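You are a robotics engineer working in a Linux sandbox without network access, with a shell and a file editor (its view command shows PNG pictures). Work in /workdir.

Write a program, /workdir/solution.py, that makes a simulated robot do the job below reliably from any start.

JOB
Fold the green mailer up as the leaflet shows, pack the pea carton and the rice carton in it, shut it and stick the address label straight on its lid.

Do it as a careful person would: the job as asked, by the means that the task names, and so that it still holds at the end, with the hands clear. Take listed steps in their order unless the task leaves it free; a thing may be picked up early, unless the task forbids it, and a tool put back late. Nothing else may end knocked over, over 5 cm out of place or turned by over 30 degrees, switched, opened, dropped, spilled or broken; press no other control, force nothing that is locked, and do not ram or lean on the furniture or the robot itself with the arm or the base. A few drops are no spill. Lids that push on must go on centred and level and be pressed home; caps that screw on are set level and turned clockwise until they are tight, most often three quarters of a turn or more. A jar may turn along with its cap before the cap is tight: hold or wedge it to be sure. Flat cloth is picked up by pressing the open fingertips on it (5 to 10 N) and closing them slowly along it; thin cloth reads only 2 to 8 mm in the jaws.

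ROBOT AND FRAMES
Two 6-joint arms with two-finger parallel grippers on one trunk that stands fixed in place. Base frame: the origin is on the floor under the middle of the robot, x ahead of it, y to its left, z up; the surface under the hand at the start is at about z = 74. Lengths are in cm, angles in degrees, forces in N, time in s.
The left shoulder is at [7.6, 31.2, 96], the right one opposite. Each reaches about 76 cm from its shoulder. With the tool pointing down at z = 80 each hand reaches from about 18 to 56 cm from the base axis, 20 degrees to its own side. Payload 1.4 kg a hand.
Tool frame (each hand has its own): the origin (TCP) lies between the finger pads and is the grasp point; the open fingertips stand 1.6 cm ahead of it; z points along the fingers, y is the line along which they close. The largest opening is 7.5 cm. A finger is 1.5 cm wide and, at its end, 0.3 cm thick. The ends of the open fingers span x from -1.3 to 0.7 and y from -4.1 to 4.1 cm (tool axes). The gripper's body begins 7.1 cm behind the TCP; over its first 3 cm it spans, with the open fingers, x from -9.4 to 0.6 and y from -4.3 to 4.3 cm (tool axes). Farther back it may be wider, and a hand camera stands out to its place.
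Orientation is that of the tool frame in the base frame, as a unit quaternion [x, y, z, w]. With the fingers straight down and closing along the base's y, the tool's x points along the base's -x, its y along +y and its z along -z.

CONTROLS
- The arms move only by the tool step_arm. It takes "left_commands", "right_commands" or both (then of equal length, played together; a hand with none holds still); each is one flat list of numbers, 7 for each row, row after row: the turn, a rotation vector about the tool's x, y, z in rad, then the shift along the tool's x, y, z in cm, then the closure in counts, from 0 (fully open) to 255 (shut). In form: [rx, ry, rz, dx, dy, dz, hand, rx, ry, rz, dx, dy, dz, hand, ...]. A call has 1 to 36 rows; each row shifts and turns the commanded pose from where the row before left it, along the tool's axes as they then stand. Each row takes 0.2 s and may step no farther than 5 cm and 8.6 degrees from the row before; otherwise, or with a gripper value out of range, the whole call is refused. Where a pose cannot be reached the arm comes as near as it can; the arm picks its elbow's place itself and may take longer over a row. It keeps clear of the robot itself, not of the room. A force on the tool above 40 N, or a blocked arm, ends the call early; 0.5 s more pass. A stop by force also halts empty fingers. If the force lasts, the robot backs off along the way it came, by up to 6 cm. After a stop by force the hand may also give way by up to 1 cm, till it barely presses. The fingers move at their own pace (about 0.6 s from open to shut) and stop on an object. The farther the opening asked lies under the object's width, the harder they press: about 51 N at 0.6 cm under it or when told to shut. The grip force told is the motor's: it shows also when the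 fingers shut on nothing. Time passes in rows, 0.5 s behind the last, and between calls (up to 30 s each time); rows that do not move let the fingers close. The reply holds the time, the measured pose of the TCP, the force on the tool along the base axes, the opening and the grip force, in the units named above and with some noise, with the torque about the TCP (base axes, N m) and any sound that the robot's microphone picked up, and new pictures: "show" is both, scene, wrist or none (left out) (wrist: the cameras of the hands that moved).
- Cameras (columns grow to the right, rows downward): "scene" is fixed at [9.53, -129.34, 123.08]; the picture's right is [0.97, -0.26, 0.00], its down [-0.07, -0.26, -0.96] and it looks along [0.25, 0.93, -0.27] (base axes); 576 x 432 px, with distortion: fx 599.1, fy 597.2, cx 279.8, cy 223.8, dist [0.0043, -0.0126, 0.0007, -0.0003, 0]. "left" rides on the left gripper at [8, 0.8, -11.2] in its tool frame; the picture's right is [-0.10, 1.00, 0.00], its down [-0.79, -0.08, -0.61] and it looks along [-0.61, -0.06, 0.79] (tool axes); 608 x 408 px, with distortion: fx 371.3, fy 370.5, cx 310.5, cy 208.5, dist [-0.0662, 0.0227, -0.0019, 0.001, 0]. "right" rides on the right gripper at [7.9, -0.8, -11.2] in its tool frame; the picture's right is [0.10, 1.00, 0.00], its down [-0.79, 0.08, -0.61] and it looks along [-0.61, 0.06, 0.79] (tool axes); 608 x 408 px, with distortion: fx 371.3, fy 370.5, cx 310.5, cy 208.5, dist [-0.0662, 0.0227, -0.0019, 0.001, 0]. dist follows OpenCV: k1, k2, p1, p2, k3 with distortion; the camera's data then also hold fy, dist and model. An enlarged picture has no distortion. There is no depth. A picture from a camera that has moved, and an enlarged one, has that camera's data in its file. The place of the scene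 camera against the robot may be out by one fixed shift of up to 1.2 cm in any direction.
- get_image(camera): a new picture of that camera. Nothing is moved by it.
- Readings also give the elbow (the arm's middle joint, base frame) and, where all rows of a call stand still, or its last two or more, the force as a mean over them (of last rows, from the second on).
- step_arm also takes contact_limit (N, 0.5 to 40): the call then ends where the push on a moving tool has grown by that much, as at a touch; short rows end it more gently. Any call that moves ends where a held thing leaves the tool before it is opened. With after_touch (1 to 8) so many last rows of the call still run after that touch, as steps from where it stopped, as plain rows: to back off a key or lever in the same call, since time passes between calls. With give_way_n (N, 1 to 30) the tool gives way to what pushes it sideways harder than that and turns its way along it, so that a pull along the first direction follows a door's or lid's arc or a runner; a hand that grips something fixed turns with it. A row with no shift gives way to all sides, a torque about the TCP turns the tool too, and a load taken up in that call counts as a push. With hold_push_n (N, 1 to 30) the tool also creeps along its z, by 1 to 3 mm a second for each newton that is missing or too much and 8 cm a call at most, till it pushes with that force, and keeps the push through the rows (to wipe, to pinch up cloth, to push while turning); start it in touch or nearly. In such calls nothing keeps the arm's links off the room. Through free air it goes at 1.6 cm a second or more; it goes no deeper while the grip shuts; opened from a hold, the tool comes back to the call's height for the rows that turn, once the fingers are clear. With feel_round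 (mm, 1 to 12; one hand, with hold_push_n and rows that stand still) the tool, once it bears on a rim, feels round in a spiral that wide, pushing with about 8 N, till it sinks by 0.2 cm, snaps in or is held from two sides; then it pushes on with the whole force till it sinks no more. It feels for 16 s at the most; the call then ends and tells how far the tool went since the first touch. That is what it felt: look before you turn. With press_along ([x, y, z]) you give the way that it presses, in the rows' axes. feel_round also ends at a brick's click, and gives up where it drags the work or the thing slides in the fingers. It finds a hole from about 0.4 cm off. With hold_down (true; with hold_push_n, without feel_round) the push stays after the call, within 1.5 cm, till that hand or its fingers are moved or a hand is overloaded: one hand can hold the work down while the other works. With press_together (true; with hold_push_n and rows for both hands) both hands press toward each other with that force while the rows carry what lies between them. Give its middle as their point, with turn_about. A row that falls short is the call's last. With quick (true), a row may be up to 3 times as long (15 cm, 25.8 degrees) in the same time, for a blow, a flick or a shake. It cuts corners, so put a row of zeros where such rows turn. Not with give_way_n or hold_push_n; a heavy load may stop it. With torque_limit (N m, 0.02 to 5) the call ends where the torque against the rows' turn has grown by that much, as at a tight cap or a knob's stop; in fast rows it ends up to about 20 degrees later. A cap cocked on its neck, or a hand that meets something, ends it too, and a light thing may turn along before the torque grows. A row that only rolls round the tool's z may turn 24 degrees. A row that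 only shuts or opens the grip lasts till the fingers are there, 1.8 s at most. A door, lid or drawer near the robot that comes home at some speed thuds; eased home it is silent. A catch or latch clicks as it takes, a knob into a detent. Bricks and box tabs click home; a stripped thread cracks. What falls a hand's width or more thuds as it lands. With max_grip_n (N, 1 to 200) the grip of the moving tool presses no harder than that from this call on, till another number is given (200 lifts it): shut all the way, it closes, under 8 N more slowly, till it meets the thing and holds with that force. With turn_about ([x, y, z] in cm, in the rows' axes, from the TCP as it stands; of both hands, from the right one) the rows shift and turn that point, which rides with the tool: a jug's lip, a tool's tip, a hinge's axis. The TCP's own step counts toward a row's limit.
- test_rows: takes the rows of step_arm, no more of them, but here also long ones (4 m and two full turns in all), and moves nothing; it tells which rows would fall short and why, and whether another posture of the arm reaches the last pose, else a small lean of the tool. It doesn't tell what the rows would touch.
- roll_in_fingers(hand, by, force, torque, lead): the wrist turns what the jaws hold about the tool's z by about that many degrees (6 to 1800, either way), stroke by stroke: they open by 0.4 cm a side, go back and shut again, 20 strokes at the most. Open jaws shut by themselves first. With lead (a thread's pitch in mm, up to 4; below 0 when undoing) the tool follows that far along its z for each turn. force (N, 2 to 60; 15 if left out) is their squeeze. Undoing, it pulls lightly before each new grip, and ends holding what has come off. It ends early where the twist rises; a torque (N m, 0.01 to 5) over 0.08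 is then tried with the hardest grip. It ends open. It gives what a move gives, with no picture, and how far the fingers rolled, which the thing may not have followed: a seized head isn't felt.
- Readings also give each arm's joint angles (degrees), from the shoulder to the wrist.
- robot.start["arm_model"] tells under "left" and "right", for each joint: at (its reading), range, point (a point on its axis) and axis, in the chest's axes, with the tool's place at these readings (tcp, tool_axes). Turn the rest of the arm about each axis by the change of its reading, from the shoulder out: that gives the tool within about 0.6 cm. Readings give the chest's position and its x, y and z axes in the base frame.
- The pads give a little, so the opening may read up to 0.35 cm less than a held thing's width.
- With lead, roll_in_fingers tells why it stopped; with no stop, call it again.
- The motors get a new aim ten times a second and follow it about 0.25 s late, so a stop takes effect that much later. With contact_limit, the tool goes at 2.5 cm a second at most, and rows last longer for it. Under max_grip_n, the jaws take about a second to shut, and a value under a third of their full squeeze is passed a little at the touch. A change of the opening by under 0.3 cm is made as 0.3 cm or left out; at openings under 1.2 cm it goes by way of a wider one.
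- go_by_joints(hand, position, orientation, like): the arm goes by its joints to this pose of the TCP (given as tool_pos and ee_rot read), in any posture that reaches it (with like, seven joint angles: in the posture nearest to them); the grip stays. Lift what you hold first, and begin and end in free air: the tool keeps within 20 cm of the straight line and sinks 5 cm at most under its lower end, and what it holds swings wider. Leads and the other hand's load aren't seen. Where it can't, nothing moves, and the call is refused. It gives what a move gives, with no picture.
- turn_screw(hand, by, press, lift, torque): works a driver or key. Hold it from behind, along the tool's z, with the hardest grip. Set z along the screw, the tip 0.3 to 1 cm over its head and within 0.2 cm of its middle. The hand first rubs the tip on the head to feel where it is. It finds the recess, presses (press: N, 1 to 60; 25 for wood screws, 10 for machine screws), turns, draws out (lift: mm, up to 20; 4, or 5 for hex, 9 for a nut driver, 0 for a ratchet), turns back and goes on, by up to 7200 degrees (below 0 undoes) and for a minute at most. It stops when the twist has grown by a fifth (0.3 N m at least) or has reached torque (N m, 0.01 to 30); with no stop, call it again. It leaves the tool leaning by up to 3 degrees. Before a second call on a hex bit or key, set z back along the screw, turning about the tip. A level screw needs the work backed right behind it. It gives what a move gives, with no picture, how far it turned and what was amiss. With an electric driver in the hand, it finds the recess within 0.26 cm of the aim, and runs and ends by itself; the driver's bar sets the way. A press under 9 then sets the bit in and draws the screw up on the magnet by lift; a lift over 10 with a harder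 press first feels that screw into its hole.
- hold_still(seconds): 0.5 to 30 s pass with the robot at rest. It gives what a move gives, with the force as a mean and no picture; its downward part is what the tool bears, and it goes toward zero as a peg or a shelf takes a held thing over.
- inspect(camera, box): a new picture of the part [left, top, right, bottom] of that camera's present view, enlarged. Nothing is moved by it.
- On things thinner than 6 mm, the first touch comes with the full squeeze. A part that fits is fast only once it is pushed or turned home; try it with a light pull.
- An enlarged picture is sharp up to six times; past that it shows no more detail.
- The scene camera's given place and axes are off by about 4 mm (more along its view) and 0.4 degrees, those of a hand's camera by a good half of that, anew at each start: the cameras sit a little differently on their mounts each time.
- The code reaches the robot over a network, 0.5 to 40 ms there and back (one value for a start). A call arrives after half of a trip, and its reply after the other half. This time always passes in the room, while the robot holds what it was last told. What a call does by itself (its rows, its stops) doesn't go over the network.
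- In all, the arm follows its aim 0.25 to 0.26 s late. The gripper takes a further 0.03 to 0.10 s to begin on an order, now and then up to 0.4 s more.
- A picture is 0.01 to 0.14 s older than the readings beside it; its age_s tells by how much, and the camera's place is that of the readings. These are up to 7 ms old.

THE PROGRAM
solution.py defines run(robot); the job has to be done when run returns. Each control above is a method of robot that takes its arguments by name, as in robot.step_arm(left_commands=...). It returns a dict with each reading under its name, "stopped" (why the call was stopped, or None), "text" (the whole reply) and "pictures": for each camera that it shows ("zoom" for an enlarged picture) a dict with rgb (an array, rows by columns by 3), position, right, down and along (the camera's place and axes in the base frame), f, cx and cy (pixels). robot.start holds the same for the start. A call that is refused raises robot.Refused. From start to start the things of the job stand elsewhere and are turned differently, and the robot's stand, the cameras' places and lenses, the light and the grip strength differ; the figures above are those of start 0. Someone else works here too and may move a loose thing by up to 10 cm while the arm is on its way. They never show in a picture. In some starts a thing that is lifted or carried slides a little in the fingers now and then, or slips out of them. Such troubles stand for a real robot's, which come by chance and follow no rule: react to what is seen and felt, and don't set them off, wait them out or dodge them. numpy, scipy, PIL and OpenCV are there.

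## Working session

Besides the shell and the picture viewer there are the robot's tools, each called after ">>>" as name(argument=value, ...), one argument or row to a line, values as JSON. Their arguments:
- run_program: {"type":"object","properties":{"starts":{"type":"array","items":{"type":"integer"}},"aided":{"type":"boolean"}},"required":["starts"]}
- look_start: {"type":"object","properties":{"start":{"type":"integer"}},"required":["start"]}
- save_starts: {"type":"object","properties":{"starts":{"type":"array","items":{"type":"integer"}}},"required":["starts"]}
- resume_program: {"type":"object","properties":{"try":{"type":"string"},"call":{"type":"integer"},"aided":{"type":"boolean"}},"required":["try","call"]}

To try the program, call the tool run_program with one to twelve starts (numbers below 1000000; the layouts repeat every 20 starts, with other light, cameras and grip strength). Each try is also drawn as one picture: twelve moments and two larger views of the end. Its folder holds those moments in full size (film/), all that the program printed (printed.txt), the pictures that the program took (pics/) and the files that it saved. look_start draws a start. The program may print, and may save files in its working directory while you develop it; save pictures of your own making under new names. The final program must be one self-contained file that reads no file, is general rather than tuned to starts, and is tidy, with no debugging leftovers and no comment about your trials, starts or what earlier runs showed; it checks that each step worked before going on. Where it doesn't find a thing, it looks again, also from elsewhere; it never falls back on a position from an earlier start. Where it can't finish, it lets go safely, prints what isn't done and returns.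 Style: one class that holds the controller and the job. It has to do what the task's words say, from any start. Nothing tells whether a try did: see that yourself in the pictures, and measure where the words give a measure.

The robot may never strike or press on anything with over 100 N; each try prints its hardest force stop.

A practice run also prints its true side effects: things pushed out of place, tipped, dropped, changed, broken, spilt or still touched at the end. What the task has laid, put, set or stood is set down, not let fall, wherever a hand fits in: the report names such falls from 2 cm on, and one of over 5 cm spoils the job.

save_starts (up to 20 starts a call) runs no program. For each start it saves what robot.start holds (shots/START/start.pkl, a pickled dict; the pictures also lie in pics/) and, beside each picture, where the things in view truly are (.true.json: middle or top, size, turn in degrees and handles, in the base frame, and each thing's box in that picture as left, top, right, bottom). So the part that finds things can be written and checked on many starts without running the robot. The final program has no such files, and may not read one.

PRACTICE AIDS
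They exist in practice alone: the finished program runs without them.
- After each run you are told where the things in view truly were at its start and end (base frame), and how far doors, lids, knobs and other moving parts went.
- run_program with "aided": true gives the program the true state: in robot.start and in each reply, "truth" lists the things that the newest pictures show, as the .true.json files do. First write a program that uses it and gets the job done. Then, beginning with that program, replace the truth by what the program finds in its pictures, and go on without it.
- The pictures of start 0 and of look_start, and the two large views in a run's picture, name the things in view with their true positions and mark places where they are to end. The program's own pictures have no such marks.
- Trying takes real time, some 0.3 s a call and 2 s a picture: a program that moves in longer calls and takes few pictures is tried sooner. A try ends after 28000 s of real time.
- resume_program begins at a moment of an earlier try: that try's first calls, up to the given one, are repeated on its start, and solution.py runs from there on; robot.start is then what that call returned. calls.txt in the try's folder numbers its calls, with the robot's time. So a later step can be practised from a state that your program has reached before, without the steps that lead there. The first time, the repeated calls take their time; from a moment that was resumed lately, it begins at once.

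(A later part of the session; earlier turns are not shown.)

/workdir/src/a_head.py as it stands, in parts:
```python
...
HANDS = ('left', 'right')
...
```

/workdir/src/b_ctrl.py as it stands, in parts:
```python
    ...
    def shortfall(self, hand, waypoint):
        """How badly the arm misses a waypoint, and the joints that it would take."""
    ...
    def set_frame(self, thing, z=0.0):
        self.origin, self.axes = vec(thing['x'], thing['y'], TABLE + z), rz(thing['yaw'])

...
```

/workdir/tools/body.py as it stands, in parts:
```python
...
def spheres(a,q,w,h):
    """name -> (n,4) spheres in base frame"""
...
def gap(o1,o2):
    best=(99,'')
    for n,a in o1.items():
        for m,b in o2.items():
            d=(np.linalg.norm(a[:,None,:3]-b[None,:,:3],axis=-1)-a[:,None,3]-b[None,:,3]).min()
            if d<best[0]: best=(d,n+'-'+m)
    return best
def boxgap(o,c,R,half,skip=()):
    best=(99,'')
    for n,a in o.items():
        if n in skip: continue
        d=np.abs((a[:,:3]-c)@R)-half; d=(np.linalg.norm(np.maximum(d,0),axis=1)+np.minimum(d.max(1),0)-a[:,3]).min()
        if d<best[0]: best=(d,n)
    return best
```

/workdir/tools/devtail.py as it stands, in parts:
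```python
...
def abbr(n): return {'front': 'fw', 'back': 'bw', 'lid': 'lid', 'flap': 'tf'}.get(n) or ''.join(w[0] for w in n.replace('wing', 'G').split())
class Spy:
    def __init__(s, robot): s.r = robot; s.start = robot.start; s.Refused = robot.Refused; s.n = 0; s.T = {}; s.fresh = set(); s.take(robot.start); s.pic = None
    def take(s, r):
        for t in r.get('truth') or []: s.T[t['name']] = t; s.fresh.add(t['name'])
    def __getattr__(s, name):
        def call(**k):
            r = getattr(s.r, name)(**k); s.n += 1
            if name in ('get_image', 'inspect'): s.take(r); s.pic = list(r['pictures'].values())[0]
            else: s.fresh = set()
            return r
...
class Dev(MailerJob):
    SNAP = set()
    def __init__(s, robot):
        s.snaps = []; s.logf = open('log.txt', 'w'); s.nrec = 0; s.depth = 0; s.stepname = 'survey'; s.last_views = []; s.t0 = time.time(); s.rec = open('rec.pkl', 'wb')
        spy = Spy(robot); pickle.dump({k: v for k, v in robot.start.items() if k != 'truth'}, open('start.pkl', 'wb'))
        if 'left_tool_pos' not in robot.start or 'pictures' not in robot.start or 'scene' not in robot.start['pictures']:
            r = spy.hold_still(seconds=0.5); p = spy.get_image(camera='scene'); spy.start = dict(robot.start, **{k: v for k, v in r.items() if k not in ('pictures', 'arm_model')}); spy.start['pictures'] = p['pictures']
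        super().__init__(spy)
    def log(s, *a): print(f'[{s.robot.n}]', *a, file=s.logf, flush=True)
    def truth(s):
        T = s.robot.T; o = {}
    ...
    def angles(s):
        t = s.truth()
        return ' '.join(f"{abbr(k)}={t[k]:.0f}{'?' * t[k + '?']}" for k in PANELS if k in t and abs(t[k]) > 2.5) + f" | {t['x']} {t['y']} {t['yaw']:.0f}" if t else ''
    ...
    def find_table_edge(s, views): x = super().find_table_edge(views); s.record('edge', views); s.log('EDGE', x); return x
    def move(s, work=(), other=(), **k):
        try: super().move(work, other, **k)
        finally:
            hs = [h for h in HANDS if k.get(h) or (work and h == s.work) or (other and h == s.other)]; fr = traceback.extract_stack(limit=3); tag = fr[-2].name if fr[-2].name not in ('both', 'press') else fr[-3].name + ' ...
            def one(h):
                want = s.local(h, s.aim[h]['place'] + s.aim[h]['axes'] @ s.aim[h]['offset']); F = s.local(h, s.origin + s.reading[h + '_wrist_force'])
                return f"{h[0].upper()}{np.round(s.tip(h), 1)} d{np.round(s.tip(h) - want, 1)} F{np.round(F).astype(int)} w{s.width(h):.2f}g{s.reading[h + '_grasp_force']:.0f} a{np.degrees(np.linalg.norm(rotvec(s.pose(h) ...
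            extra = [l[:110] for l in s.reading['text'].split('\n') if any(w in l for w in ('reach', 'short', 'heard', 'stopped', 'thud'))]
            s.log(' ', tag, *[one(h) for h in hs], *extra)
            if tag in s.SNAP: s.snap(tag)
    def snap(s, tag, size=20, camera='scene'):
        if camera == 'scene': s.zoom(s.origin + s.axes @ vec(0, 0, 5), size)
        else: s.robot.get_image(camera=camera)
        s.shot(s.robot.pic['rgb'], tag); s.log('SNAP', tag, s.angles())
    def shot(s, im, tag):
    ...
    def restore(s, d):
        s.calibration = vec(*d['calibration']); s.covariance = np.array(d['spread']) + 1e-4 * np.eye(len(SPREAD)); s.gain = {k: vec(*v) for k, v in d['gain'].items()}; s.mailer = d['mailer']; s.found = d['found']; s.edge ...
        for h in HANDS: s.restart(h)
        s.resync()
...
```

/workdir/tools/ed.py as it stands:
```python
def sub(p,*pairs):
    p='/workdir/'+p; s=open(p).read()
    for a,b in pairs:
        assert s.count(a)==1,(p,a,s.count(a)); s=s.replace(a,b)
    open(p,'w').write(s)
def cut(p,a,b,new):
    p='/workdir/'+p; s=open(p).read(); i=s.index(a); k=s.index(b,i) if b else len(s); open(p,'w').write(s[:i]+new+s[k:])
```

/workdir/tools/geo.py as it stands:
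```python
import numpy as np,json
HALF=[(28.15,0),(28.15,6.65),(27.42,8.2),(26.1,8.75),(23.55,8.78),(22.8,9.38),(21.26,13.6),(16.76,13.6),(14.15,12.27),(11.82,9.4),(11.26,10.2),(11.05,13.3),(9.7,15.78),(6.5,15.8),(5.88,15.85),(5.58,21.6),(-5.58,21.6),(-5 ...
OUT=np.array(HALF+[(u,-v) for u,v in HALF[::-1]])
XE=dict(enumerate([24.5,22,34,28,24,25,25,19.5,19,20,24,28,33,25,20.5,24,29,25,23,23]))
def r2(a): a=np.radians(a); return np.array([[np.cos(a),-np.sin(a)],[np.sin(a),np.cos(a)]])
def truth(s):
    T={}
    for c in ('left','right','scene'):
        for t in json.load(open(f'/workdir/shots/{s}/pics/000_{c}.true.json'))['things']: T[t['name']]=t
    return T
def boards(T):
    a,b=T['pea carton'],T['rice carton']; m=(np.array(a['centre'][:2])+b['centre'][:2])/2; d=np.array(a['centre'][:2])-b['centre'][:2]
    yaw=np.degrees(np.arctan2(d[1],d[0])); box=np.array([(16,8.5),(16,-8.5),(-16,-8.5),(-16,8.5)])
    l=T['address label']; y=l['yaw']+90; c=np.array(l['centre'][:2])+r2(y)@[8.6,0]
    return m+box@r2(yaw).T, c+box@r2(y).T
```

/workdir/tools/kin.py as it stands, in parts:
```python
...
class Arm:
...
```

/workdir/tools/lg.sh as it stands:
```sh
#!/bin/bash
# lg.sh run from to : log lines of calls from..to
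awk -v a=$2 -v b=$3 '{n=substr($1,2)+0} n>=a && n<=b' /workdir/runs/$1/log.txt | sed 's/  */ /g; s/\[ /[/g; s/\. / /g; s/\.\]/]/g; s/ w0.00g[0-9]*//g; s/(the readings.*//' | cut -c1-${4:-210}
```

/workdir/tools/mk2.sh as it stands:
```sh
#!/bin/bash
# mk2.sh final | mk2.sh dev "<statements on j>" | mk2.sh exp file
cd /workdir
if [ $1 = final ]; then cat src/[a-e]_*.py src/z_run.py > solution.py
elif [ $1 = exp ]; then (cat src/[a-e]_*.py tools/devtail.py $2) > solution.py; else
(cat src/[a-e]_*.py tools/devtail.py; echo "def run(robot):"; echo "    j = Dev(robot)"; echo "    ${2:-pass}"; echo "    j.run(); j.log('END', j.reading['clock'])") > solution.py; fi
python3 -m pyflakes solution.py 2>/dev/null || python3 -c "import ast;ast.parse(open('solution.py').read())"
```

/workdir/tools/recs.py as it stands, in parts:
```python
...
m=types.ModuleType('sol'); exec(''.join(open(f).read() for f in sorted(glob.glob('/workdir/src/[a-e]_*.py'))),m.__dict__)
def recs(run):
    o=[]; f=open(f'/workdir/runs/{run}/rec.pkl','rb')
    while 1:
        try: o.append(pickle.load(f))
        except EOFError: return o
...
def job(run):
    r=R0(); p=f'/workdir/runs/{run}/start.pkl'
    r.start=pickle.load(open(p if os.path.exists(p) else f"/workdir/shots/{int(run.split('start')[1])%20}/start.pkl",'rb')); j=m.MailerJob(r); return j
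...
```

```bash
cd /workdir/tools; cat recs.py | head -40; cat dry2.py | head -60
```

```text
import sys,pickle,glob,types,re,os; sys.path.insert(0,'/workdir/tools')
import numpy as np, cv2
np.set_printoptions(precision=2,suppress=True,linewidth=200)
m=types.ModuleType('sol'); exec(''.join(open(f).read() for f in sorted(glob.glob('/workdir/src/[a-e]_*.py'))),m.__dict__)
def recs(run):
    o=[]; f=open(f'/workdir/runs/{run}/rec.pkl','rb')
    while 1:
        try: o.append(pickle.load(f))
        except EOFError: return o
class R0: 
    class Refused(Exception): pass
def job(run):
    r=R0(); p=f'/workdir/runs/{run}/start.pkl'
    r.start=pickle.load(open(p if os.path.exists(p) else f"/workdir/shots/{int(run.split('start')[1])%20}/start.pkl",'rb')); j=m.MailerJob(r); return j
def img(v): return cv2.imdecode(v['jpg'],1)[...,::-1]
def views(j,r,cal=True):
    if cal: j.edge=24 if r['step']!='survey' else None; j.calibration=r['cal'].copy(); j.covariance=r['cov'].copy(); j.gain=dict(r['gain'])
    o=[]
    for v in r['views']:
        j.reading=dict(j.reading,**v['reading']); w=j.view(v['camera'],dict(v['pic'],rgb=img(v))); w['rgb']=img(v); o.append(w)
    return o
def und(v,rec):
    p=rec['pic']; im=img(rec)
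    return cv2.undistort(im,v['lens'],np.array(p['dist'],float)) if np.any(p.get('dist',0)) else im.copy()
def draw(j,v,rec,kind,state,col=(255,0,255),im=None):
    im=und(v,rec) if im is None else im
    for a,o,f in j.faces(kind,state): cv2.polylines(im,[j.project(v,f[0]@a.T+o).astype('i4')],True,col,1)
    return im
def sheet(ims,path,cols=3,size=(456,306)):
    ims=[cv2.resize(np.ascontiguousarray(i),size,interpolation=cv2.INTER_AREA) for i in ims]; ims+=[ims[0]*0]*(-len(ims)%cols)
    cv2.imwrite(path,np.vstack([np.hstack(ims[i:i+cols]) for i in range(0,len(ims),cols)])[...,::-1])
"""dry2.py layout [first last]: offline run of src/ with a kinematic robot and crude pictures"""
import sys,pickle,glob,types,os,time; sys.path.insert(0,'/workdir/tools')
import numpy as np, cv2
from body import *
from geo import truth,XE
from scipy.spatial import cKDTree
from blank import clouds
m=types.ModuleType('sol'); exec(''.join(open(f).read() for f in sorted(glob.glob('/workdir/src/[a-e]_*.py')))+open('/workdir/tools/devtail.py').read(),m.__dict__)
OLD={'front':'fw','back':'bw','lid':'lid','flap':'tf',**{f'{s} {a}':s[0]+b for s in ('left','right') for a,b in (('front ear','fe'),('back ear','be'),('wall','ow'),('top','wt'),('inner','iw'),('wing','lw'))}}
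class Dry:
    class Refused(Exception): pass
    def __init__(s,k):
        s.start=pickle.load(open(f'/workdir/shots/{k}/start.pkl','rb')); s.start.pop('truth',0); T=truth(k); s.xe=XE[k]; s.worst={}; s.t=0
        f=lambda t,d:dict(x=t['centre'][0],y=t['centre'][1],z=t['centre'][2]-74,yaw=t['yaw']+d)
        s.box=dict(f(T['green mailer'],90),z=0.15); s.th={'pea':f(T['pea carton'],0),'rice':f(T['rice carton'],0),'label':f(T['address label'],90)}; l=s.th['label']; l['x']-=1.55*m.cosd(l['yaw']); l['y']-=1.55*m.sind(l['yaw'])
        s.A={h:Arm(s.start,h) for h in ('left','right')}; s.q={h:a.q0 for h,a in s.A.items()}; s.w={h:7.5 for h in s.A}; s.held=None
        s.c={h:(np.array(s.start[h+'_tool_pos']),Rot.from_quat(s.start[h+'_ee_rot']).as_matrix()) for h in s.A}; s.c0=dict(s.c); s.real=dict(s.c); s.rq=dict(s.q)
        s.fing={h:cv2.morphologyEx((s.start['pictures'][h]['rgb'].astype(int)@[1,0,-1]<22).astype('u1')&(s.start['pictures'][h]['rgb'].astype(int)@[-1,1,0]<9)&(s.start['pictures'][h]['rgb'].max(-1)<115)&(np.arange(408)[:,None]>150),cv2.MORPH_OPEN,np.ones((5,5),'u1'))>0 for h in s.A}
    def reply(s):
        r=dict(s.start,text='heard: click',stopped=None,clock=s.t)
        for h in s.A:
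            c=s.real[h]; r[h+'_tool_pos']=c[0]; r[h+'_ee_rot']=Rot.from_matrix(c[1]).as_quat(); r[h+'_grasp_force']=0; r[h+'_width']=5.4 if s.held and s.held[0]!='label' and h=='left' else max(s.w[h],0.26); r[h+'_joint angles']=np.insert(np.degrees(s.rq[h]),2,0)
        return r
    def render(s,p,h=None):
        j=s.job; K=np.array([[p['f'],0,p['cx']],[0,p['f'],p['cy']],[0,0,1]]); H,W=p['rgb'].shape[:2]; v=dict(lens=K,place=np.array(p['position']),pivot=np.array(p['position']),axes=np.array([p['right'],p['down'],p['along']]).T,light=np.zeros((H,W)))
        im=np.zeros((H,W,3),'u1')+np.array([150,140,125],'u1'); im[j.silhouette(v,[(np.eye(3),np.array([x,y,74]),m.face(m.rectangle(0,10,0,10))) for x in s.xe+np.arange(0,70,10) for y in range(-70,70,10) if ([x,y,74]-v['place'])@v['axes'][:,2]>12])>0]=(160,128,95)
        b=s.box if j.stepname=='survey' or j.stepname=='place_blank' and j.mailer['x']!=j.work_place()[0] and not getattr(s,'dragged',0) else j.mailer
        if b is j.mailer: s.dragged=1; s.box.update(getattr(s,'pos',None) or {k:b[k] for k in ('x','y','yaw')}); s.pos={k:s.box[k] for k in ('x','y','yaw')}
        im[j.silhouette(v,j.faces('mailer',dict(b,**getattr(s,'pos',{}))))>0]=(79,117,89)
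        for k,c in (('pea',(205,195,170)),('rice',(200,165,60)),('label',(230,230,230))): im[j.silhouette(v,j.faces(k,s.th[k]))>0]=c
        if h and s.w[h]>7: im[s.fing[h]]=60
        return dict({k:x for k,x in p.items() if k not in('dist','fy')},rgb=im)
    def get_image(s,camera):
        p=dict(s.start['pictures'][camera])
        if camera!='scene':
            (p0,R0),(p1,R1)=s.c0[camera],s.real[camera]; Q=R1@R0.T; p.update(position=p1+Q@(p['position']-p0),**{k:Q@p[k] for k in ('right','down','along')})
        return dict(pictures={camera:s.render(p,camera if camera!='scene' else None)})
    def inspect(s,camera,box):
        p=dict(s.start['pictures']['scene']); k=576/(box[2]-box[0]); p.update(f=p['f']*k,cx=(p['cx']-box[0])*k,cy=(p['cy']-box[1])*k); return dict(pictures={'zoom':s.render(p)})
    def hold_still(s,seconds): s.t+=seconds; return s.reply()
    def go_by_joints(s,hand,position,orientation,like): s.c[hand]=(np.array(position),Rot.from_quat(orientation).as_matrix()); s.t+=1; return s.reply()
    def note(s,key,v,lim,txt):
        if v<lim and v<s.worst.get(key,(1e9,))[0]: s.worst[key]=(v,txt)
    def step_arm(s,left_commands=None,right_commands=None,**k):
        rows={h:np.reshape(v,(-1,7)) for h,v in (('left',left_commands),('right',right_commands)) if v}; n=len(next(iter(rows.values()))); s.t+=0.2*n+0.5; j=s.job
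        for i in range(n):
            for h,v in rows.items():
                assert np.linalg.norm(v[i,3:6])<=5 and np.linalg.norm(v[i,:3])<=0.15 and 0<=v[i,6]<=255
                p,R=s.c[h]; s.c[h]=(p+R@v[i,3:6],R@Rot.from_rotvec(v[i,:3]).as_matrix()); s.w[h]=7.5*(1-v[i,6]/255); q=s.q[h]
                s.q[h],e,mm=s.A[h].ik(*s.c[h],q); s.note(h+' ik',-e,-0.15,f'r{i}'); s.note(h+' joint',mm.min(),1.2,f'j{mm.argmin()+1} r{i}'); d=np.degrees(abs(s.q[h]-q)); s.note(h+' speed',-d.max(),-17,f'j{d.argmax()+1} r{i}')
            if i%2 and i<n-1: continue
            S={h:spheres(s.A[h],s.q[h],s.w[h],h) for h in s.A}
            g=gap(*[{k:v for k,v in S[h].items() if k in('wrist','m5','m4','fore')} for h in S]); s.note('arms',g[0],3,g[1]+f' r{i}')
            for h in rows: g=boxgap(S[h],np.array([5,0,82.5]),np.eye(3),np.array([12,45,2.5]),('upper','fore')); s.note(h+' platform',g[0],1.2,g[1]+f' r{i}')
        for h in rows: s.rq[h]=j.joints[h]-j.zeros(h); s.real[h]=j.forward(h,s.rq[h])[:2]
        if s.held and s.w[s.held[1]]>0.5: s.held=None
        for k,t in s.th.items():
            h='right' if k=='label' else 'left'; p,R=s.real[h]; o=np.array([t['x'],t['y'],74+t['z']]); Q=m.rz(t['yaw'])@m.ry(t.get('pitch',0))@m.rx(t.get('roll',0))
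            if s.held and s.held[0]==k:
                o=p+R@s.held[2]; t['yaw'],t['pitch'],t['roll']=Rot.from_matrix(R@s.held[3]).as_euler('ZYX',degrees=True); t.update(x=o[0],y=o[1],z=o[2]-74)
```

```bash
cd /workdir/tools; cat > ear1.py <<'E'
from recs import *
j=job('077_start102'); j.calibration=recs('077_start102')[-1]['cal']
lean,via,vec,sind,cosd=m.lean,m.via,m.vec,m.sind,m.cosd
def axes(a): return lean(*[np.interp(a,(35,70,100,140),v) for v in ((0,20,36,40),(48,48,36,32),(0,-20,-52,-72))])
def ear(a):
    r=np.interp(a,(0,120),(3.2,4.5)); return via((6.4-r*sind(a)+.9*cosd(a),-10-r*cosd(a)-.9*sind(a),1.6),axes(a))
W=[via((6,-24,12),axes(0)),via((12.3,-20,4),axes(0)),via((12.3,-12.7,1.6),axes(0))]+[ear(a) for a in np.linspace(0,150,8)]
for box in [(44.8,-11.6,-3),(42,-12,0),(44.8,-5,0),(40,5,0)]:
  j.set_frame(dict(zip(('x','y','yaw'),box)))
  for h in m.HANDS:
    print(box,h,np.array([j.shortfall(h,w)[0] for w in W]).round(1))
    if box[0]==44.8 and box[1]<-11 and h=='left':
        for w in W[1:8]: print('    ',np.degrees(j.shortfall(h,w)[1]).round())
print(np.degrees(j.chain['left']['range']))
E
python3 ear1.py
```

```text
(44.8, -11.6, -3) left [0.2 4.  4.3 0.6 0.  0.  0.  0.  0.  0.  0. ]
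     [ 8. 82. 28. 47. 44. 20.]
     [16. 86. 28. 36. 46. 30.]
     [16. 85. 28. 51. 44. 21.]
     [16. 81. 36. 49. 44. 19.]
     [17. 70. 58. 32. 45. 24.]
     [18. 60. 82.  7. 48. 36.]
     [ 22.  53.  99. -12.  59.  56.]
(44.8, -11.6, -3) right [0.8 2.1 0.3 0.  0.  0.  0.  0.  0.  0.  0. ]
(42, -12, 0) left [0.  0.4 0.9 0.  0.  0.  0.  0.  0.  0.  0. ]
(42, -12, 0) right [1.  1.5 0.  0.  0.  0.  0.  0.  0.  0.  0. ]
(44.8, -5, 0) left [0.  2.7 2.5 0.  0.  0.  0.  0.  0.  0.  0. ]
(44.8, -5, 0) right [0.  1.6 0.3 0.  0.  0.  0.  0.  0.  0.  0. ]
(40, 5, 0) left [0.2 0.8 0.  0.  0.  0.  0.  0.  0.  0.  0. ]
(40, 5, 0) right [0. 0. 0. 0. 0. 0. 0. 0. 0. 0. 0.]
[[-148.  173.]
 [ -88.  118.]
 [   2.  175.]
 [ -88.   88.]
 [   2.  178.]
 [-118.  118.]]
```

```bash
cd /workdir/tools; python3 - <<'E'
from ed import *
sub('/workdir/tools/devtail.py',
("""            r = getattr(s.r, name)(**k); s.n += 1
            if name in ('get_image', 'inspect'):""","""            if name == 'step_arm' and s.trace: k['show'] = 'scene'
            r = getattr(s.r, name)(**k); s.n += 1
            if name == 'step_arm' and s.trace: s.fresh = set(); s.take(r)
            elif name in ('get_image', 'inspect'):"""),
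("s.take(robot.start); s.pic = None","s.take(robot.start); s.pic = None; s.trace = False"),
("    SNAP = set()\n","    SNAP = set(); SPLIT = set(); TRACE = set(); told = {}\n"),
("""    def move(s, work=(), other=(), **k):
        try: super().move(work, other, **k)
        finally:
            hs = [h for h in HANDS if k.get(h) or (work and h == s.work) or (other and h == s.other)]; fr = traceback.extract_stack(limit=3); tag = fr[-2].name if fr[-2].name not in ('both', 'press') else fr[-3].name + '.' + fr[-2].name
""","""    def news(s):
        t = s.truth(); o = []
        if not t: return ''
        for k, v in t.items():
            if k[-1] != '?' and abs(v - s.told.get(k, 0)) >= (0.3 if k in 'xy' else 2 if k == 'yaw' else 4): s.told[k] = v; o.append(f"{k if k in ('x', 'y', 'yaw', 'tilt') else abbr(k)}={v:.{int(k in 'xy')}f}")
        for k in ('pea carton', 'rice carton', 'address label', 'label feeder'):
            c = s.robot.T.get(k, {}).get('centre')
            if c and np.linalg.norm(vec(*c) - s.told.setdefault(k, c)) > 0.6: s.told[k] = c; o.append(f'{k[:4]}{c}')
        return '>> ' + ' '.join(o) if o else ''
    def move(s, work=(), other=(), tag=None, **k):
        fr = traceback.extract_stack(limit=3); outer = tag is None; tag = tag or (fr[-2].name if fr[-2].name not in ('both', 'press') else fr[-3].name + '.' + fr[-2].name)
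        s.robot.trace = tag not in ('park.both',) and (s.TRACE is True or s.stepname.split()[0] in s.TRACE)
        if outer and tag in s.SPLIT and not any(h in k for h in HANDS):
            for i in range(max(len(work), len(other))): s.move(work[i:i + 1], other[i:i + 1], tag=tag, **k); s.snap(tag)
            return
        try: super().move(work, other, **k)
        finally:
            hs = [h for h in HANDS if k.get(h) or (work and h == s.work) or (other and h == s.other)]
"""),
("s.log(' ', tag, *[one(h) for h in hs], *extra)","s.log(' ', tag, *[one(h) for h in hs], *extra, s.news())"),
("s.log('SNAP', tag, s.angles())","s.log('SNAP', s.news())"),
)
E
cat > rs2.sh <<'E'
#!/bin/bash
# rs2.sh "<statements on j>" extrafile|- RUN:k_attempt:LAST ...   (one build for several resumes, told apart by the clock)
cd /workdir; S="$1"; X=$2; shift 2
(python3 - "$@" <<'P'
import pickle,sys
o=[]
for a in sys.argv[1:]:
    run,k,last=a.split(':'); d=pickle.load(open(f'/workdir/runs/{run}/state{k}.pkl','rb'))
    t=[float(l.split()[1]) for l in open(f'/workdir/runs/{run}/calls.txt') if l.split()[0]==str(d['n'])][0]
    print(run,d['n'],t,file=sys.stderr); o.append((t,int(k.split('_')[0]),int(last),d['state']))
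print('STATES =',repr(o))
P
[ "$X" != - ] && cat $X
cat <<P
def run(robot):
    _, first, last, state = min(STATES, key=lambda e: abs(e[0] - robot.start['clock']))
    j = Dev(robot); j.restore(state); j.survey = lambda: None; j.FIRST = first; j.LAST = last; j.TRIES = 1
    ${S:-pass}
    j.run(); j.log('END', j.reading['clock'])
P
) > /tmp/exp.py; tools/mk2.sh exp /tmp/exp.py
E
chmod +x rs2.sh; python3 - <<'E'
import pickle,json,glob
print([t['name'] for t in json.load(open(glob.glob('/workdir/shots/0/pics/*scene*.true.json')[0]))] if 0 else open(glob.glob('/workdir/shots/0/pics/*scene*.true.json')[0]).read()[:0])
import sys; sys.path.insert(0,'/workdir/tools')
from recs import *
print(list(recs('077_start102')[-1]['T']))
E
```

```text
['green mailer', 'pea carton', 'green mailer inside', 'rice carton', 'address label', 'green mailer right front ear', 'green mailer right wall top', 'green mailer right inner wall', 'green mailer right outer wall', 'green mailer front wall', 'green mailer right back ear', 'green mailer back wall', 'green mailer right lid wing', 'green mailer left front ear', 'green mailer left outer wall', 'green mailer lid', 'green mailer left wall top', 'parcel goods board', 'green mailer left inner wall', 'label feeder', 'green mailer left back ear', 'green mailer left lid wing', 'green mailer tuck flap']Traceback (most recent call last):
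  File "<stdin>", line 2, in <module>
  File "/workdir/tools/ed.py", line 2, in sub
    p='/workdir/'+p; s=open(p).read()
                       ~~~~^^^
FileNotFoundError: [Errno 2] No such file or directory: '/workdir//workdir/tools/devtail.py'
```

```bash
cd /workdir/tools; python3 - <<'E'
from ed import *
sub('tools/devtail.py',
("""            r = getattr(s.r, name)(**k); s.n += 1
            if name in ('get_image', 'inspect'):""","""            if name == 'step_arm' and s.trace: k['show'] = 'scene'
            r = getattr(s.r, name)(**k); s.n += 1
            if name == 'step_arm' and s.trace: s.fresh = set(); s.take(r)
            elif name in ('get_image', 'inspect'):"""),
("s.take(robot.start); s.pic = None","s.take(robot.start); s.pic = None; s.trace = False"),
("    SNAP = set()\n","    SNAP = set(); SPLIT = set(); TRACE = set(); told = {}\n"),
("""    def move(s, work=(), other=(), **k):
        try: super().move(work, other, **k)
        finally:
            hs = [h for h in HANDS if k.get(h) or (work and h == s.work) or (other and h == s.other)]; fr = traceback.extract_stack(limit=3); tag = fr[-2].name if fr[-2].name not in ('both', 'press') else fr[-3].name + '.' + fr[-2].name
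""","""    def news(s):
        t = s.truth(); o = []
        if not t: return ''
        for k, v in t.items():
            if k[-1] != '?' and abs(v - s.told.get(k, 0)) >= (0.3 if k in 'xy' else 2 if k == 'yaw' else 4): s.told[k] = v; o.append(f"{k if k in ('x', 'y', 'yaw', 'tilt') else abbr(k)}={v:.{int(k in 'xy')}f}")
        for k in ('pea carton', 'rice carton', 'address label', 'label feeder'):
            c = s.robot.T.get(k, {}).get('centre')
            if c and np.linalg.norm(vec(*c) - s.told.setdefault(k, c)) > 0.6: s.told[k] = c; o.append(f"{k[:4]}{c}{s.robot.T[k]['yaw']}/{s.robot.T[k].get('tilt', '')}")
        return '>> ' + ' '.join(o) if o else ''
    def move(s, work=(), other=(), tag=None, **k):
        fr = traceback.extract_stack(limit=3); outer = tag is None; tag = tag or (fr[-2].name if fr[-2].name not in ('both', 'press') else fr[-3].name + '.' + fr[-2].name)
        s.robot.trace = tag not in ('park.both',) and (s.TRACE is True or s.stepname.split()[0] in s.TRACE)
        if outer and tag in s.SPLIT and not any(h in k for h in HANDS):
            for i in range(max(len(work), len(other))): s.move(work[i:i + 1], other[i:i + 1], tag=tag, **k); s.snap(tag)
            return
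        try: super().move(work, other, **k)
        finally:
            hs = [h for h in HANDS if k.get(h) or (work and h == s.work) or (other and h == s.other)]
"""),
("s.log(' ', tag, *[one(h) for h in hs], *extra)","s.log(' ', tag, *[one(h) for h in hs], *extra, s.news())"),
("s.log('SNAP', tag, s.angles())","n = s.news(); n and s.log('    ', n)"),
)
from recs import *
T=recs('077_start111')[-1]['T']
for k in ('address label','label feeder','green mailer lid','green mailer inside'): print(T.get(k))
E
grep -rl "test_rows" /workdir/runs/0{06,23}*/solution.py | head -2; grep -h -A6 -i "would\|fall short\|rows" /workdir/runs/023*/printed.txt | head -12 | cut -c1-400; grep -h "meet" /workdir/runs/081*/log.txt | head -3 | cut -c1-400
```

```text
{'name': 'address label', 'centre': [39.8, -47.9, 82.4], 'size': [10.0, 9.2, 0.0], 'yaw': -91.0, 'tilt': 0, 'foot_top_z': [82.3, 82.5]}
{'name': 'label feeder', 'centre': [43.5, -48.0, 78.6], 'size': [12.0, 11.8, 7.5], 'yaw': -91.0, 'tilt': 0, 'foot_top_z': [74.9, 82.4]}
{'name': 'green mailer lid', 'centre': [44.6, -9.7, 79.2], 'moves': 'turns', 'axis': [0.15, -0.99, 0.0], 'pivot': [50.5, -8.8, 79.4], 'now': 91.1, 'shut_open': [90.0, 0.0]}
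{'name': 'green mailer inside', 'top': [44.9, -9.6, 74.3], 'size': [16.2, 9.6], 'yaw': -82.0}
/workdir/runs/006_start17/solution.py
/workdir/runs/023_start3/solution.py
left hand would fall short: row 32, 33 (row 32: the arm can't take that pose from this posture; short by 0.6 cm and 0.0 degrees; no clear posture reaches the last pose from here; it does with the tool turned by [2.0, -15.0, 0.0] degrees about the base axes) ['stopped', 'text', 'left hand would fall short', 'truth', 'pictures']
right hand would fall short: row 18 (row 18: the arm would meet the other arm; short by 0.6 cm and 0.0 degrees; another posture of the arm reaches the last pose) ['stopped', 'text', 'right hand would fall short', 'truth', 'pictures']
   !! ['left hand out of reach, approached as far as the arm can: row 9 (row 9: joint 4 at its end (1 is at the shoulder); short by 0.4 cm and 7.0 degrees)']
STOP None
--
left hand would fall short: row 32, 33 (row 32: the arm can't take that pose from this posture; short by 0.7 cm and 0.0 degrees; no clear posture reaches the last pose from here; it does with the tool turned by [2.0, -15.0, 0.0] degrees about the base axes) ['stopped', 'text', 'left hand would fall short', 'truth', 'pictures']
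right hand would fall short: row 18 (row 18: the arm would meet the other arm; short by 0.5 cm and 0.0 degrees; another posture of the arm reaches the last pose) ['stopped', 'text', 'right hand would fall short', 'truth', 'pictures']
   !! ['left hand out of reach, approached as far as the arm can: row 9 (row 9: joint 4 at its end (1 is at the shoulder); short by 0.3 cm and 4.0 degrees)']
STOP None
[43]   peel_label R[-5.9 -2.1  7.9] d[0. 0. 0.] F[0 0 2] w3.99g0 a0 right hand out of reach, approached as far as the arm can: row 14 (row 14: the arm would meet the robot's body
```

```bash
cd /workdir/tools; cat body.py | cut -c1-260
```

```text
import numpy as np
from kin import *
def line(a,b,r,n): return [(*(np.array(a)+(np.array(b)-np.array(a))*t),r) for t in np.linspace(0,1,n)]
def spheres(a,q,w,h):
    """name -> (n,4) spheres in base frame"""
    p,R,P,A=a.fk(q); o={}
    def tool(n,L): L=np.array(L,float); o[n]=np.c_[L[:,:3]@R.T+p,L[:,3]]
    f=[]
    for s in (1,-1):
        y=lambda t:s*(w/2+t)
        f+=line((0.3,y(.15),1.3),(-0.4,y(1),-5.5),0,6)+line((-0.4,y(.15),1.3),(-8.4,y(1),-5.5),0,8)+line((0,y(.15),1.3),(-4.4,y(1),-5.5),0,6)
    f=np.array(f); f[:,3]=0.3+(1.3-f[:,2])/6.8*0.7; tool('finger',f)
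    tool('body',[(x,y,-7.5,1.5) for x in np.linspace(-8.2,-0.6,5) for y in np.linspace(-3.2,3.2,4)]+[(-8,0,-10,1.4)])
    tool('wrist',line((-4.4,0,-10),(-4.4,0,-17),2.9,5))
    cy=0.8 if h=='left' else -0.8
    tool('cam',[(8,cy,-11.2,1.7)]+line((-1,0,-11.5),(7,cy,-11.3),0.6,6))
    c=P[4]+A[4]*3.95; up=(P[3]-c); up-=A[3]*(up@A[3]); up/=np.linalg.norm(up)
    o['m5']=np.array(line(c-A[4]*4,c-A[4]*6.3,3.2,3)+line(c-A[4]*4+up*2,c-A[4]*6+up*2,2.4,2)+line(c+up*3.5,c+up*3.5+A[4]*2,2.2,2))
    o['m4']=np.array(line(P[3]-A[3]*1.2,P[3]+A[3]*1.2,3.5,3))
    d=P[3]-P[2]; d/=np.linalg.norm(d); n=np.cross(A[3],d); n*=np.sign(n[2])
    o['fore']=np.array(line(P[3]-d*4,P[2]+n*4,3.5,9)); o['upper']=np.array(line(P[1],P[2],3.7,8))
    return o
def gap(o1,o2):
    best=(99,'')
    for n,a in o1.items():
        for m,b in o2.items():
            d=(np.linalg.norm(a[:,None,:3]-b[None,:,:3],axis=-1)-a[:,None,3]-b[None,:,3]).min()
            if d<best[0]: best=(d,n+'-'+m)
    return best
def boxgap(o,c,R,half,skip=()):
    best=(99,'')
    for n,a in o.items():
        if n in skip: continue
        d=np.abs((a[:,:3]-c)@R)-half; d=(np.linalg.norm(np.maximum(d,0),axis=1)+np.minimum(d.max(1),0)-a[:,3]).min()
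        if d<best[0]: best=(d,n)
    return best
```

```bash
cd /workdir/tools; cat > lab3.py <<'E'
from recs import *
from body import *
lean,via,vec,sind,cosd,rz=m.lean,m.via,m.vec,m.sind,m.cosd,m.rz
L=[(36.8,-44.4,23),(38.3,-44.3,19),(46.7,-54.3,14),(44.4,-45.5,7),(36.8,-47.6,-8),(40.6,-31.2,-4),(34.8,-32.7,-8),(36.1,-44.1,5),(29.2,-31.1,-1),(34,-52.8,25),(40.6,-35.3,10),(39.5,-47.9,0),(48.2,-39.6,5),(36,-38.4,11),(31.7,-35.3,19),(39,-48.1,7),(42.6,-47.6,7),(38.2,-43.4,9),(31.6,-37.1,11),(36.8,-31.3,-3)]
j=job('077_start102'); A=Arm(j.robot.start,'right')
for k,(x,y,a) in enumerate(L):
    j.set_frame(dict(x=x-1.55*cosd(a),y=y-1.55*sind(a),yaw=a),8.4); C=[]
    for f in (45,40,50,35,55,30,25):
        for i in (27,18,9,0,-9):
            ax=lean(f,i,-90); v=-2.2
            W=[via((-5,v,-1.4),ax,4,-1),via((-1,v,1),ax@rz(-17)),via((-2,v,8),ax),via((-6,v,10),ax,4,-1)]
            S=[j.shortfall('right',w) for w in W]; miss=max(s[0]*w for s,w in zip(S,(1,1,.3,.3)))
            g=99
            for s in S:
                o=spheres(A,s[1],4,'right'); sh=np.array([[6,-30,z,5.5] for z in (86,90,94,97)])
                g=min(g,gap({k:o[k] for k in ('wrist','m5','m4','body','cam')},{'sh':sh,'upper':o['upper']})[0],boxgap(o,np.array([5,0,82.5]),np.eye(3),np.array([12,45,2.5]),('upper','fore'))[0])
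            C.append((round(10*miss+.1*abs(f-45)+.1*abs(i-27),1),f,i,round(miss,1),round(g,1)))
    C.sort(); print(k,[tuple(map(float,c)) for c in C[:2]],next((tuple(map(float,c)) for c in C if c[4]>2.5),None))
E
time python3 lab3.py
```

```text
0 [(0.9, 45.0, 18.0, 0.0, 7.8), (1.4, 40.0, 18.0, 0.0, 8.7)] (0.9, 45.0, 18.0, 0.0, 7.8)
1 [(0.7, 45.0, 27.0, 0.1, 9.3), (0.9, 45.0, 18.0, 0.0, 8.0)] (0.7, 45.0, 27.0, 0.1, 9.3)
2 [(0.9, 45.0, 18.0, 0.0, 9.4), (1.4, 50.0, 18.0, 0.0, 10.0)] (0.9, 45.0, 18.0, 0.0, 9.4)
3 [(0.0, 45.0, 27.0, 0.0, 12.3), (0.5, 40.0, 27.0, 0.0, 12.5)] (0.0, 45.0, 27.0, 0.0, 12.3)
4 [(0.0, 45.0, 27.0, 0.0, 6.6), (0.5, 40.0, 27.0, 0.0, 7.8)] (0.0, 45.0, 27.0, 0.0, 6.6)
5 [(0.0, 45.0, 27.0, 0.0, 7.6), (0.5, 40.0, 27.0, 0.0, 8.9)] (0.0, 45.0, 27.0, 0.0, 7.6)
6 [(0.0, 45.0, 27.0, 0.0, 2.6), (0.5, 40.0, 27.0, 0.0, 3.1)] (0.0, 45.0, 27.0, 0.0, 2.6)
7 [(0.0, 45.0, 27.0, 0.0, 6.3), (0.5, 40.0, 27.0, 0.0, 7.6)] (0.0, 45.0, 27.0, 0.0, 6.3)
8 [(0.0, 45.0, 27.0, 0.0, -1.4), (0.5, 40.0, 27.0, 0.0, -0.9)] None
9 [(1.8, 45.0, 9.0, 0.0, 10.6), (2.3, 40.0, 9.0, 0.0, 10.7)] (1.8, 45.0, 9.0, 0.0, 10.6)
10 [(0.0, 45.0, 27.0, 0.0, 9.0), (0.5, 40.0, 27.0, 0.0, 10.3)] (0.0, 45.0, 27.0, 0.0, 9.0)
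11 [(0.0, 45.0, 27.0, 0.0, 8.7), (0.5, 40.0, 27.0, 0.0, 9.9)] (0.0, 45.0, 27.0, 0.0, 8.7)
12 [(0.0, 45.0, 27.0, 0.0, 15.1), (0.5, 40.0, 27.0, 0.0, 15.6)] (0.0, 45.0, 27.0, 0.0, 15.1)
13 [(0.0, 45.0, 27.0, 0.0, 6.3), (0.5, 40.0, 27.0, 0.0, 7.0)] (0.0, 45.0, 27.0, 0.0, 6.3)
14 [(0.0, 45.0, 27.0, 0.0, 3.4), (0.5, 40.0, 27.0, 0.0, 3.8)] (0.0, 45.0, 27.0, 0.0, 3.4)
15 [(0.0, 45.0, 27.0, 0.0, 9.5), (0.5, 40.0, 27.0, 0.0, 10.5)] (0.0, 45.0, 27.0, 0.0, 9.5)
16 [(0.0, 45.0, 27.0, 0.0, 11.6), (0.5, 40.0, 27.0, 0.0, 11.5)] (0.0, 45.0, 27.0, 0.0, 11.6)
17 [(0.0, 45.0, 27.0, 0.0, 7.6), (0.5, 40.0, 27.0, 0.0, 8.8)] (0.0, 45.0, 27.0, 0.0, 7.6)
18 [(0.0, 45.0, 27.0, 0.0, 2.0), (0.5, 40.0, 27.0, 0.0, 2.5)] (1.0, 35.0, 27.0, 0.0, 3.1)
19 [(0.0, 45.0, 27.0, 0.0, 5.1), (0.5, 40.0, 27.0, 0.0, 5.6)] (0.0, 45.0, 27.0, 0.0, 5.1)
real	0m10.549s
user	0m10.688s
sys	0m0.044s
```

```bash
cd /workdir/tools; tools=1; ./lg.sh 081_start108 38 52 260; sed -i 's/for i in (27,18,9,0,-9):/for i in (27,18,9,0,36,45):/; s/via((-2,v,8),ax),via((-6,v,10),ax,4,-1)\]/via((-1,v,6),ax),via((-4.5,v,4),ax,4,-1)]/; s/for k,(x,y,a) in enumerate(L):/for k,(x,y,a) in [(k,L[k]) for k in (8,18,6)]+[(0,(27,-30,-8))]:/; s/C.sort(); print(k,.*/print(k); print(np.array([c[4] for c in C]).reshape(7,-1)); print(np.array([c[3] for c in C]).reshape(7,-1).max(0))/' lab3.py; python3 lab3.py
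```

```text
[38] THING rice err [-0.12 0.35 -0.12] 0.1 true [32.5, 42.3, 76.3] 75.0 0 {}
[39] look_down_at R[0 -8.9 28 ] d[0 0.1 0.1] F[0 -1 -2] w7.49g0 a2
[40] THING label err [-0.23 -0.36 0.04] -0.0 true [29.2, -31.1, 82.4] -91.0 0 {}
[41] look_down_at R[-4.5 0.1 27.8] d[0 0.1 -0.1] F[1 1 1] w7.49g0 a7
[42] THING label err [-0.26 0.09 0.06] 0.1 true [29.2, -31.1, 82.4] -91.0 0 {}
[43] peel_label R[-5.9 -2.1 7.9] d[0 0 0] F[0 0 2] w3.99g0 a0 right hand out of reach, approached as far as the arm can: row 14 (row 14: the arm would meet the robot's body
[44] THING label err [-0.48 0.01 0.07] 0.2 true [29.2, -31.1, 82.4] -91.0 0 {}
[46] move R[-1.2 -2.5 4.9] d[-0.3 -0.3 4 ] F[-1 -2 1] w0.61g0 a1
[46] peel_label R[-1.2 -2.5 4.9] d[-0.3 -0.3 4 ] F[-1 -2 1] w0.61g0 a1
[47] peel_label R[-1.4 -2.9 9.2] d[-0.2 -0.4 4.3] F[1 3 -1] a1
[48] peel_label R[-1.6 -3.3 15.7] d[-0.2 -0.3 4.7] F[0 0 -2] a1
[49] peel_label R[-2.7 -3.1 21.8] d[-0.2 -0.1 4.6] F[1 2 -3] a1
[50] run R[-1.7 -4.1 17.8] d[-0.3 -0.1 4.2] F[-3 -3 0] a1
8
[[-1.4 -1.6 -0.9 -0.2 -1.4 -1.1]
 [-0.9 -1.1 -0.4  0.2 -0.9 -0.8]
 [-1.9 -1.9 -1.6 -0.9 -1.9 -1.4]
 [-0.5 -0.5  0.1  0.4 -0.4 -0.4]
 [-2.4 -2.3 -2.3 -1.8 -2.4 -1.6]
 [ 0.   0.   0.6  1.   0.1  0.1]
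 [ 0.6  0.5  1.2  1.5  0.6  0.6]]
[0.  0.  1.4 4.5 0.  0. ]
18
[[ 2.   1.3  0.9  0.7  3.1  4.4]
 [ 2.5  1.9  1.7  1.5  3.5  4.6]
 [ 1.7  0.7  0.2 -0.1  2.9  3.6]
 [ 3.1  2.7  2.5  2.3  3.9  4.9]
 [ 1.4  0.3 -0.3 -0.8  2.6  2.5]
 [ 3.7  3.4  3.2  3.1  4.3  5.2]
 [ 4.4  4.1  4.   3.9  4.8  5.5]]
[0. 0. 0. 0. 0. 0.]
6
[[2.6 2.4 2.2 1.9 2.9 3.3]
 [3.1 3.  2.5 1.8 3.4 3.8]
 [2.2 1.9 2.2 0.8 2.1 2.7]
 [3.7 3.6 3.1 3.1 3.8 4.2]
 [1.4 1.5 1.5 0.8 1.2 2. ]
 [4.3 4.  3.8 3.9 4.4 4.6]
 [4.8 4.5 4.4 4.7 5.  5. ]]
[0.  0.3 3.  5.3 0.  0. ]
0
[[-3.2 -2.7 -2.1 -2.2 -3.1 -3. ]
 [-2.9 -2.5 -1.6 -1.1 -3.  -2.7]
 [-3.6 -2.8 -2.8 -3.4 -3.4 -3.4]
 [-2.6 -2.2 -1.3 -1.1 -2.8 -2.5]
 [-4.  -3.1 -3.4 -4.1 -4.5 -3.8]
 [-2.3 -1.9 -1.2 -1.1 -2.6 -2.3]
 [-2.  -1.7 -1.  -0.7 -2.4 -2.1]]
[0.  1.4 4.3 6.8 0.  0. ]
```

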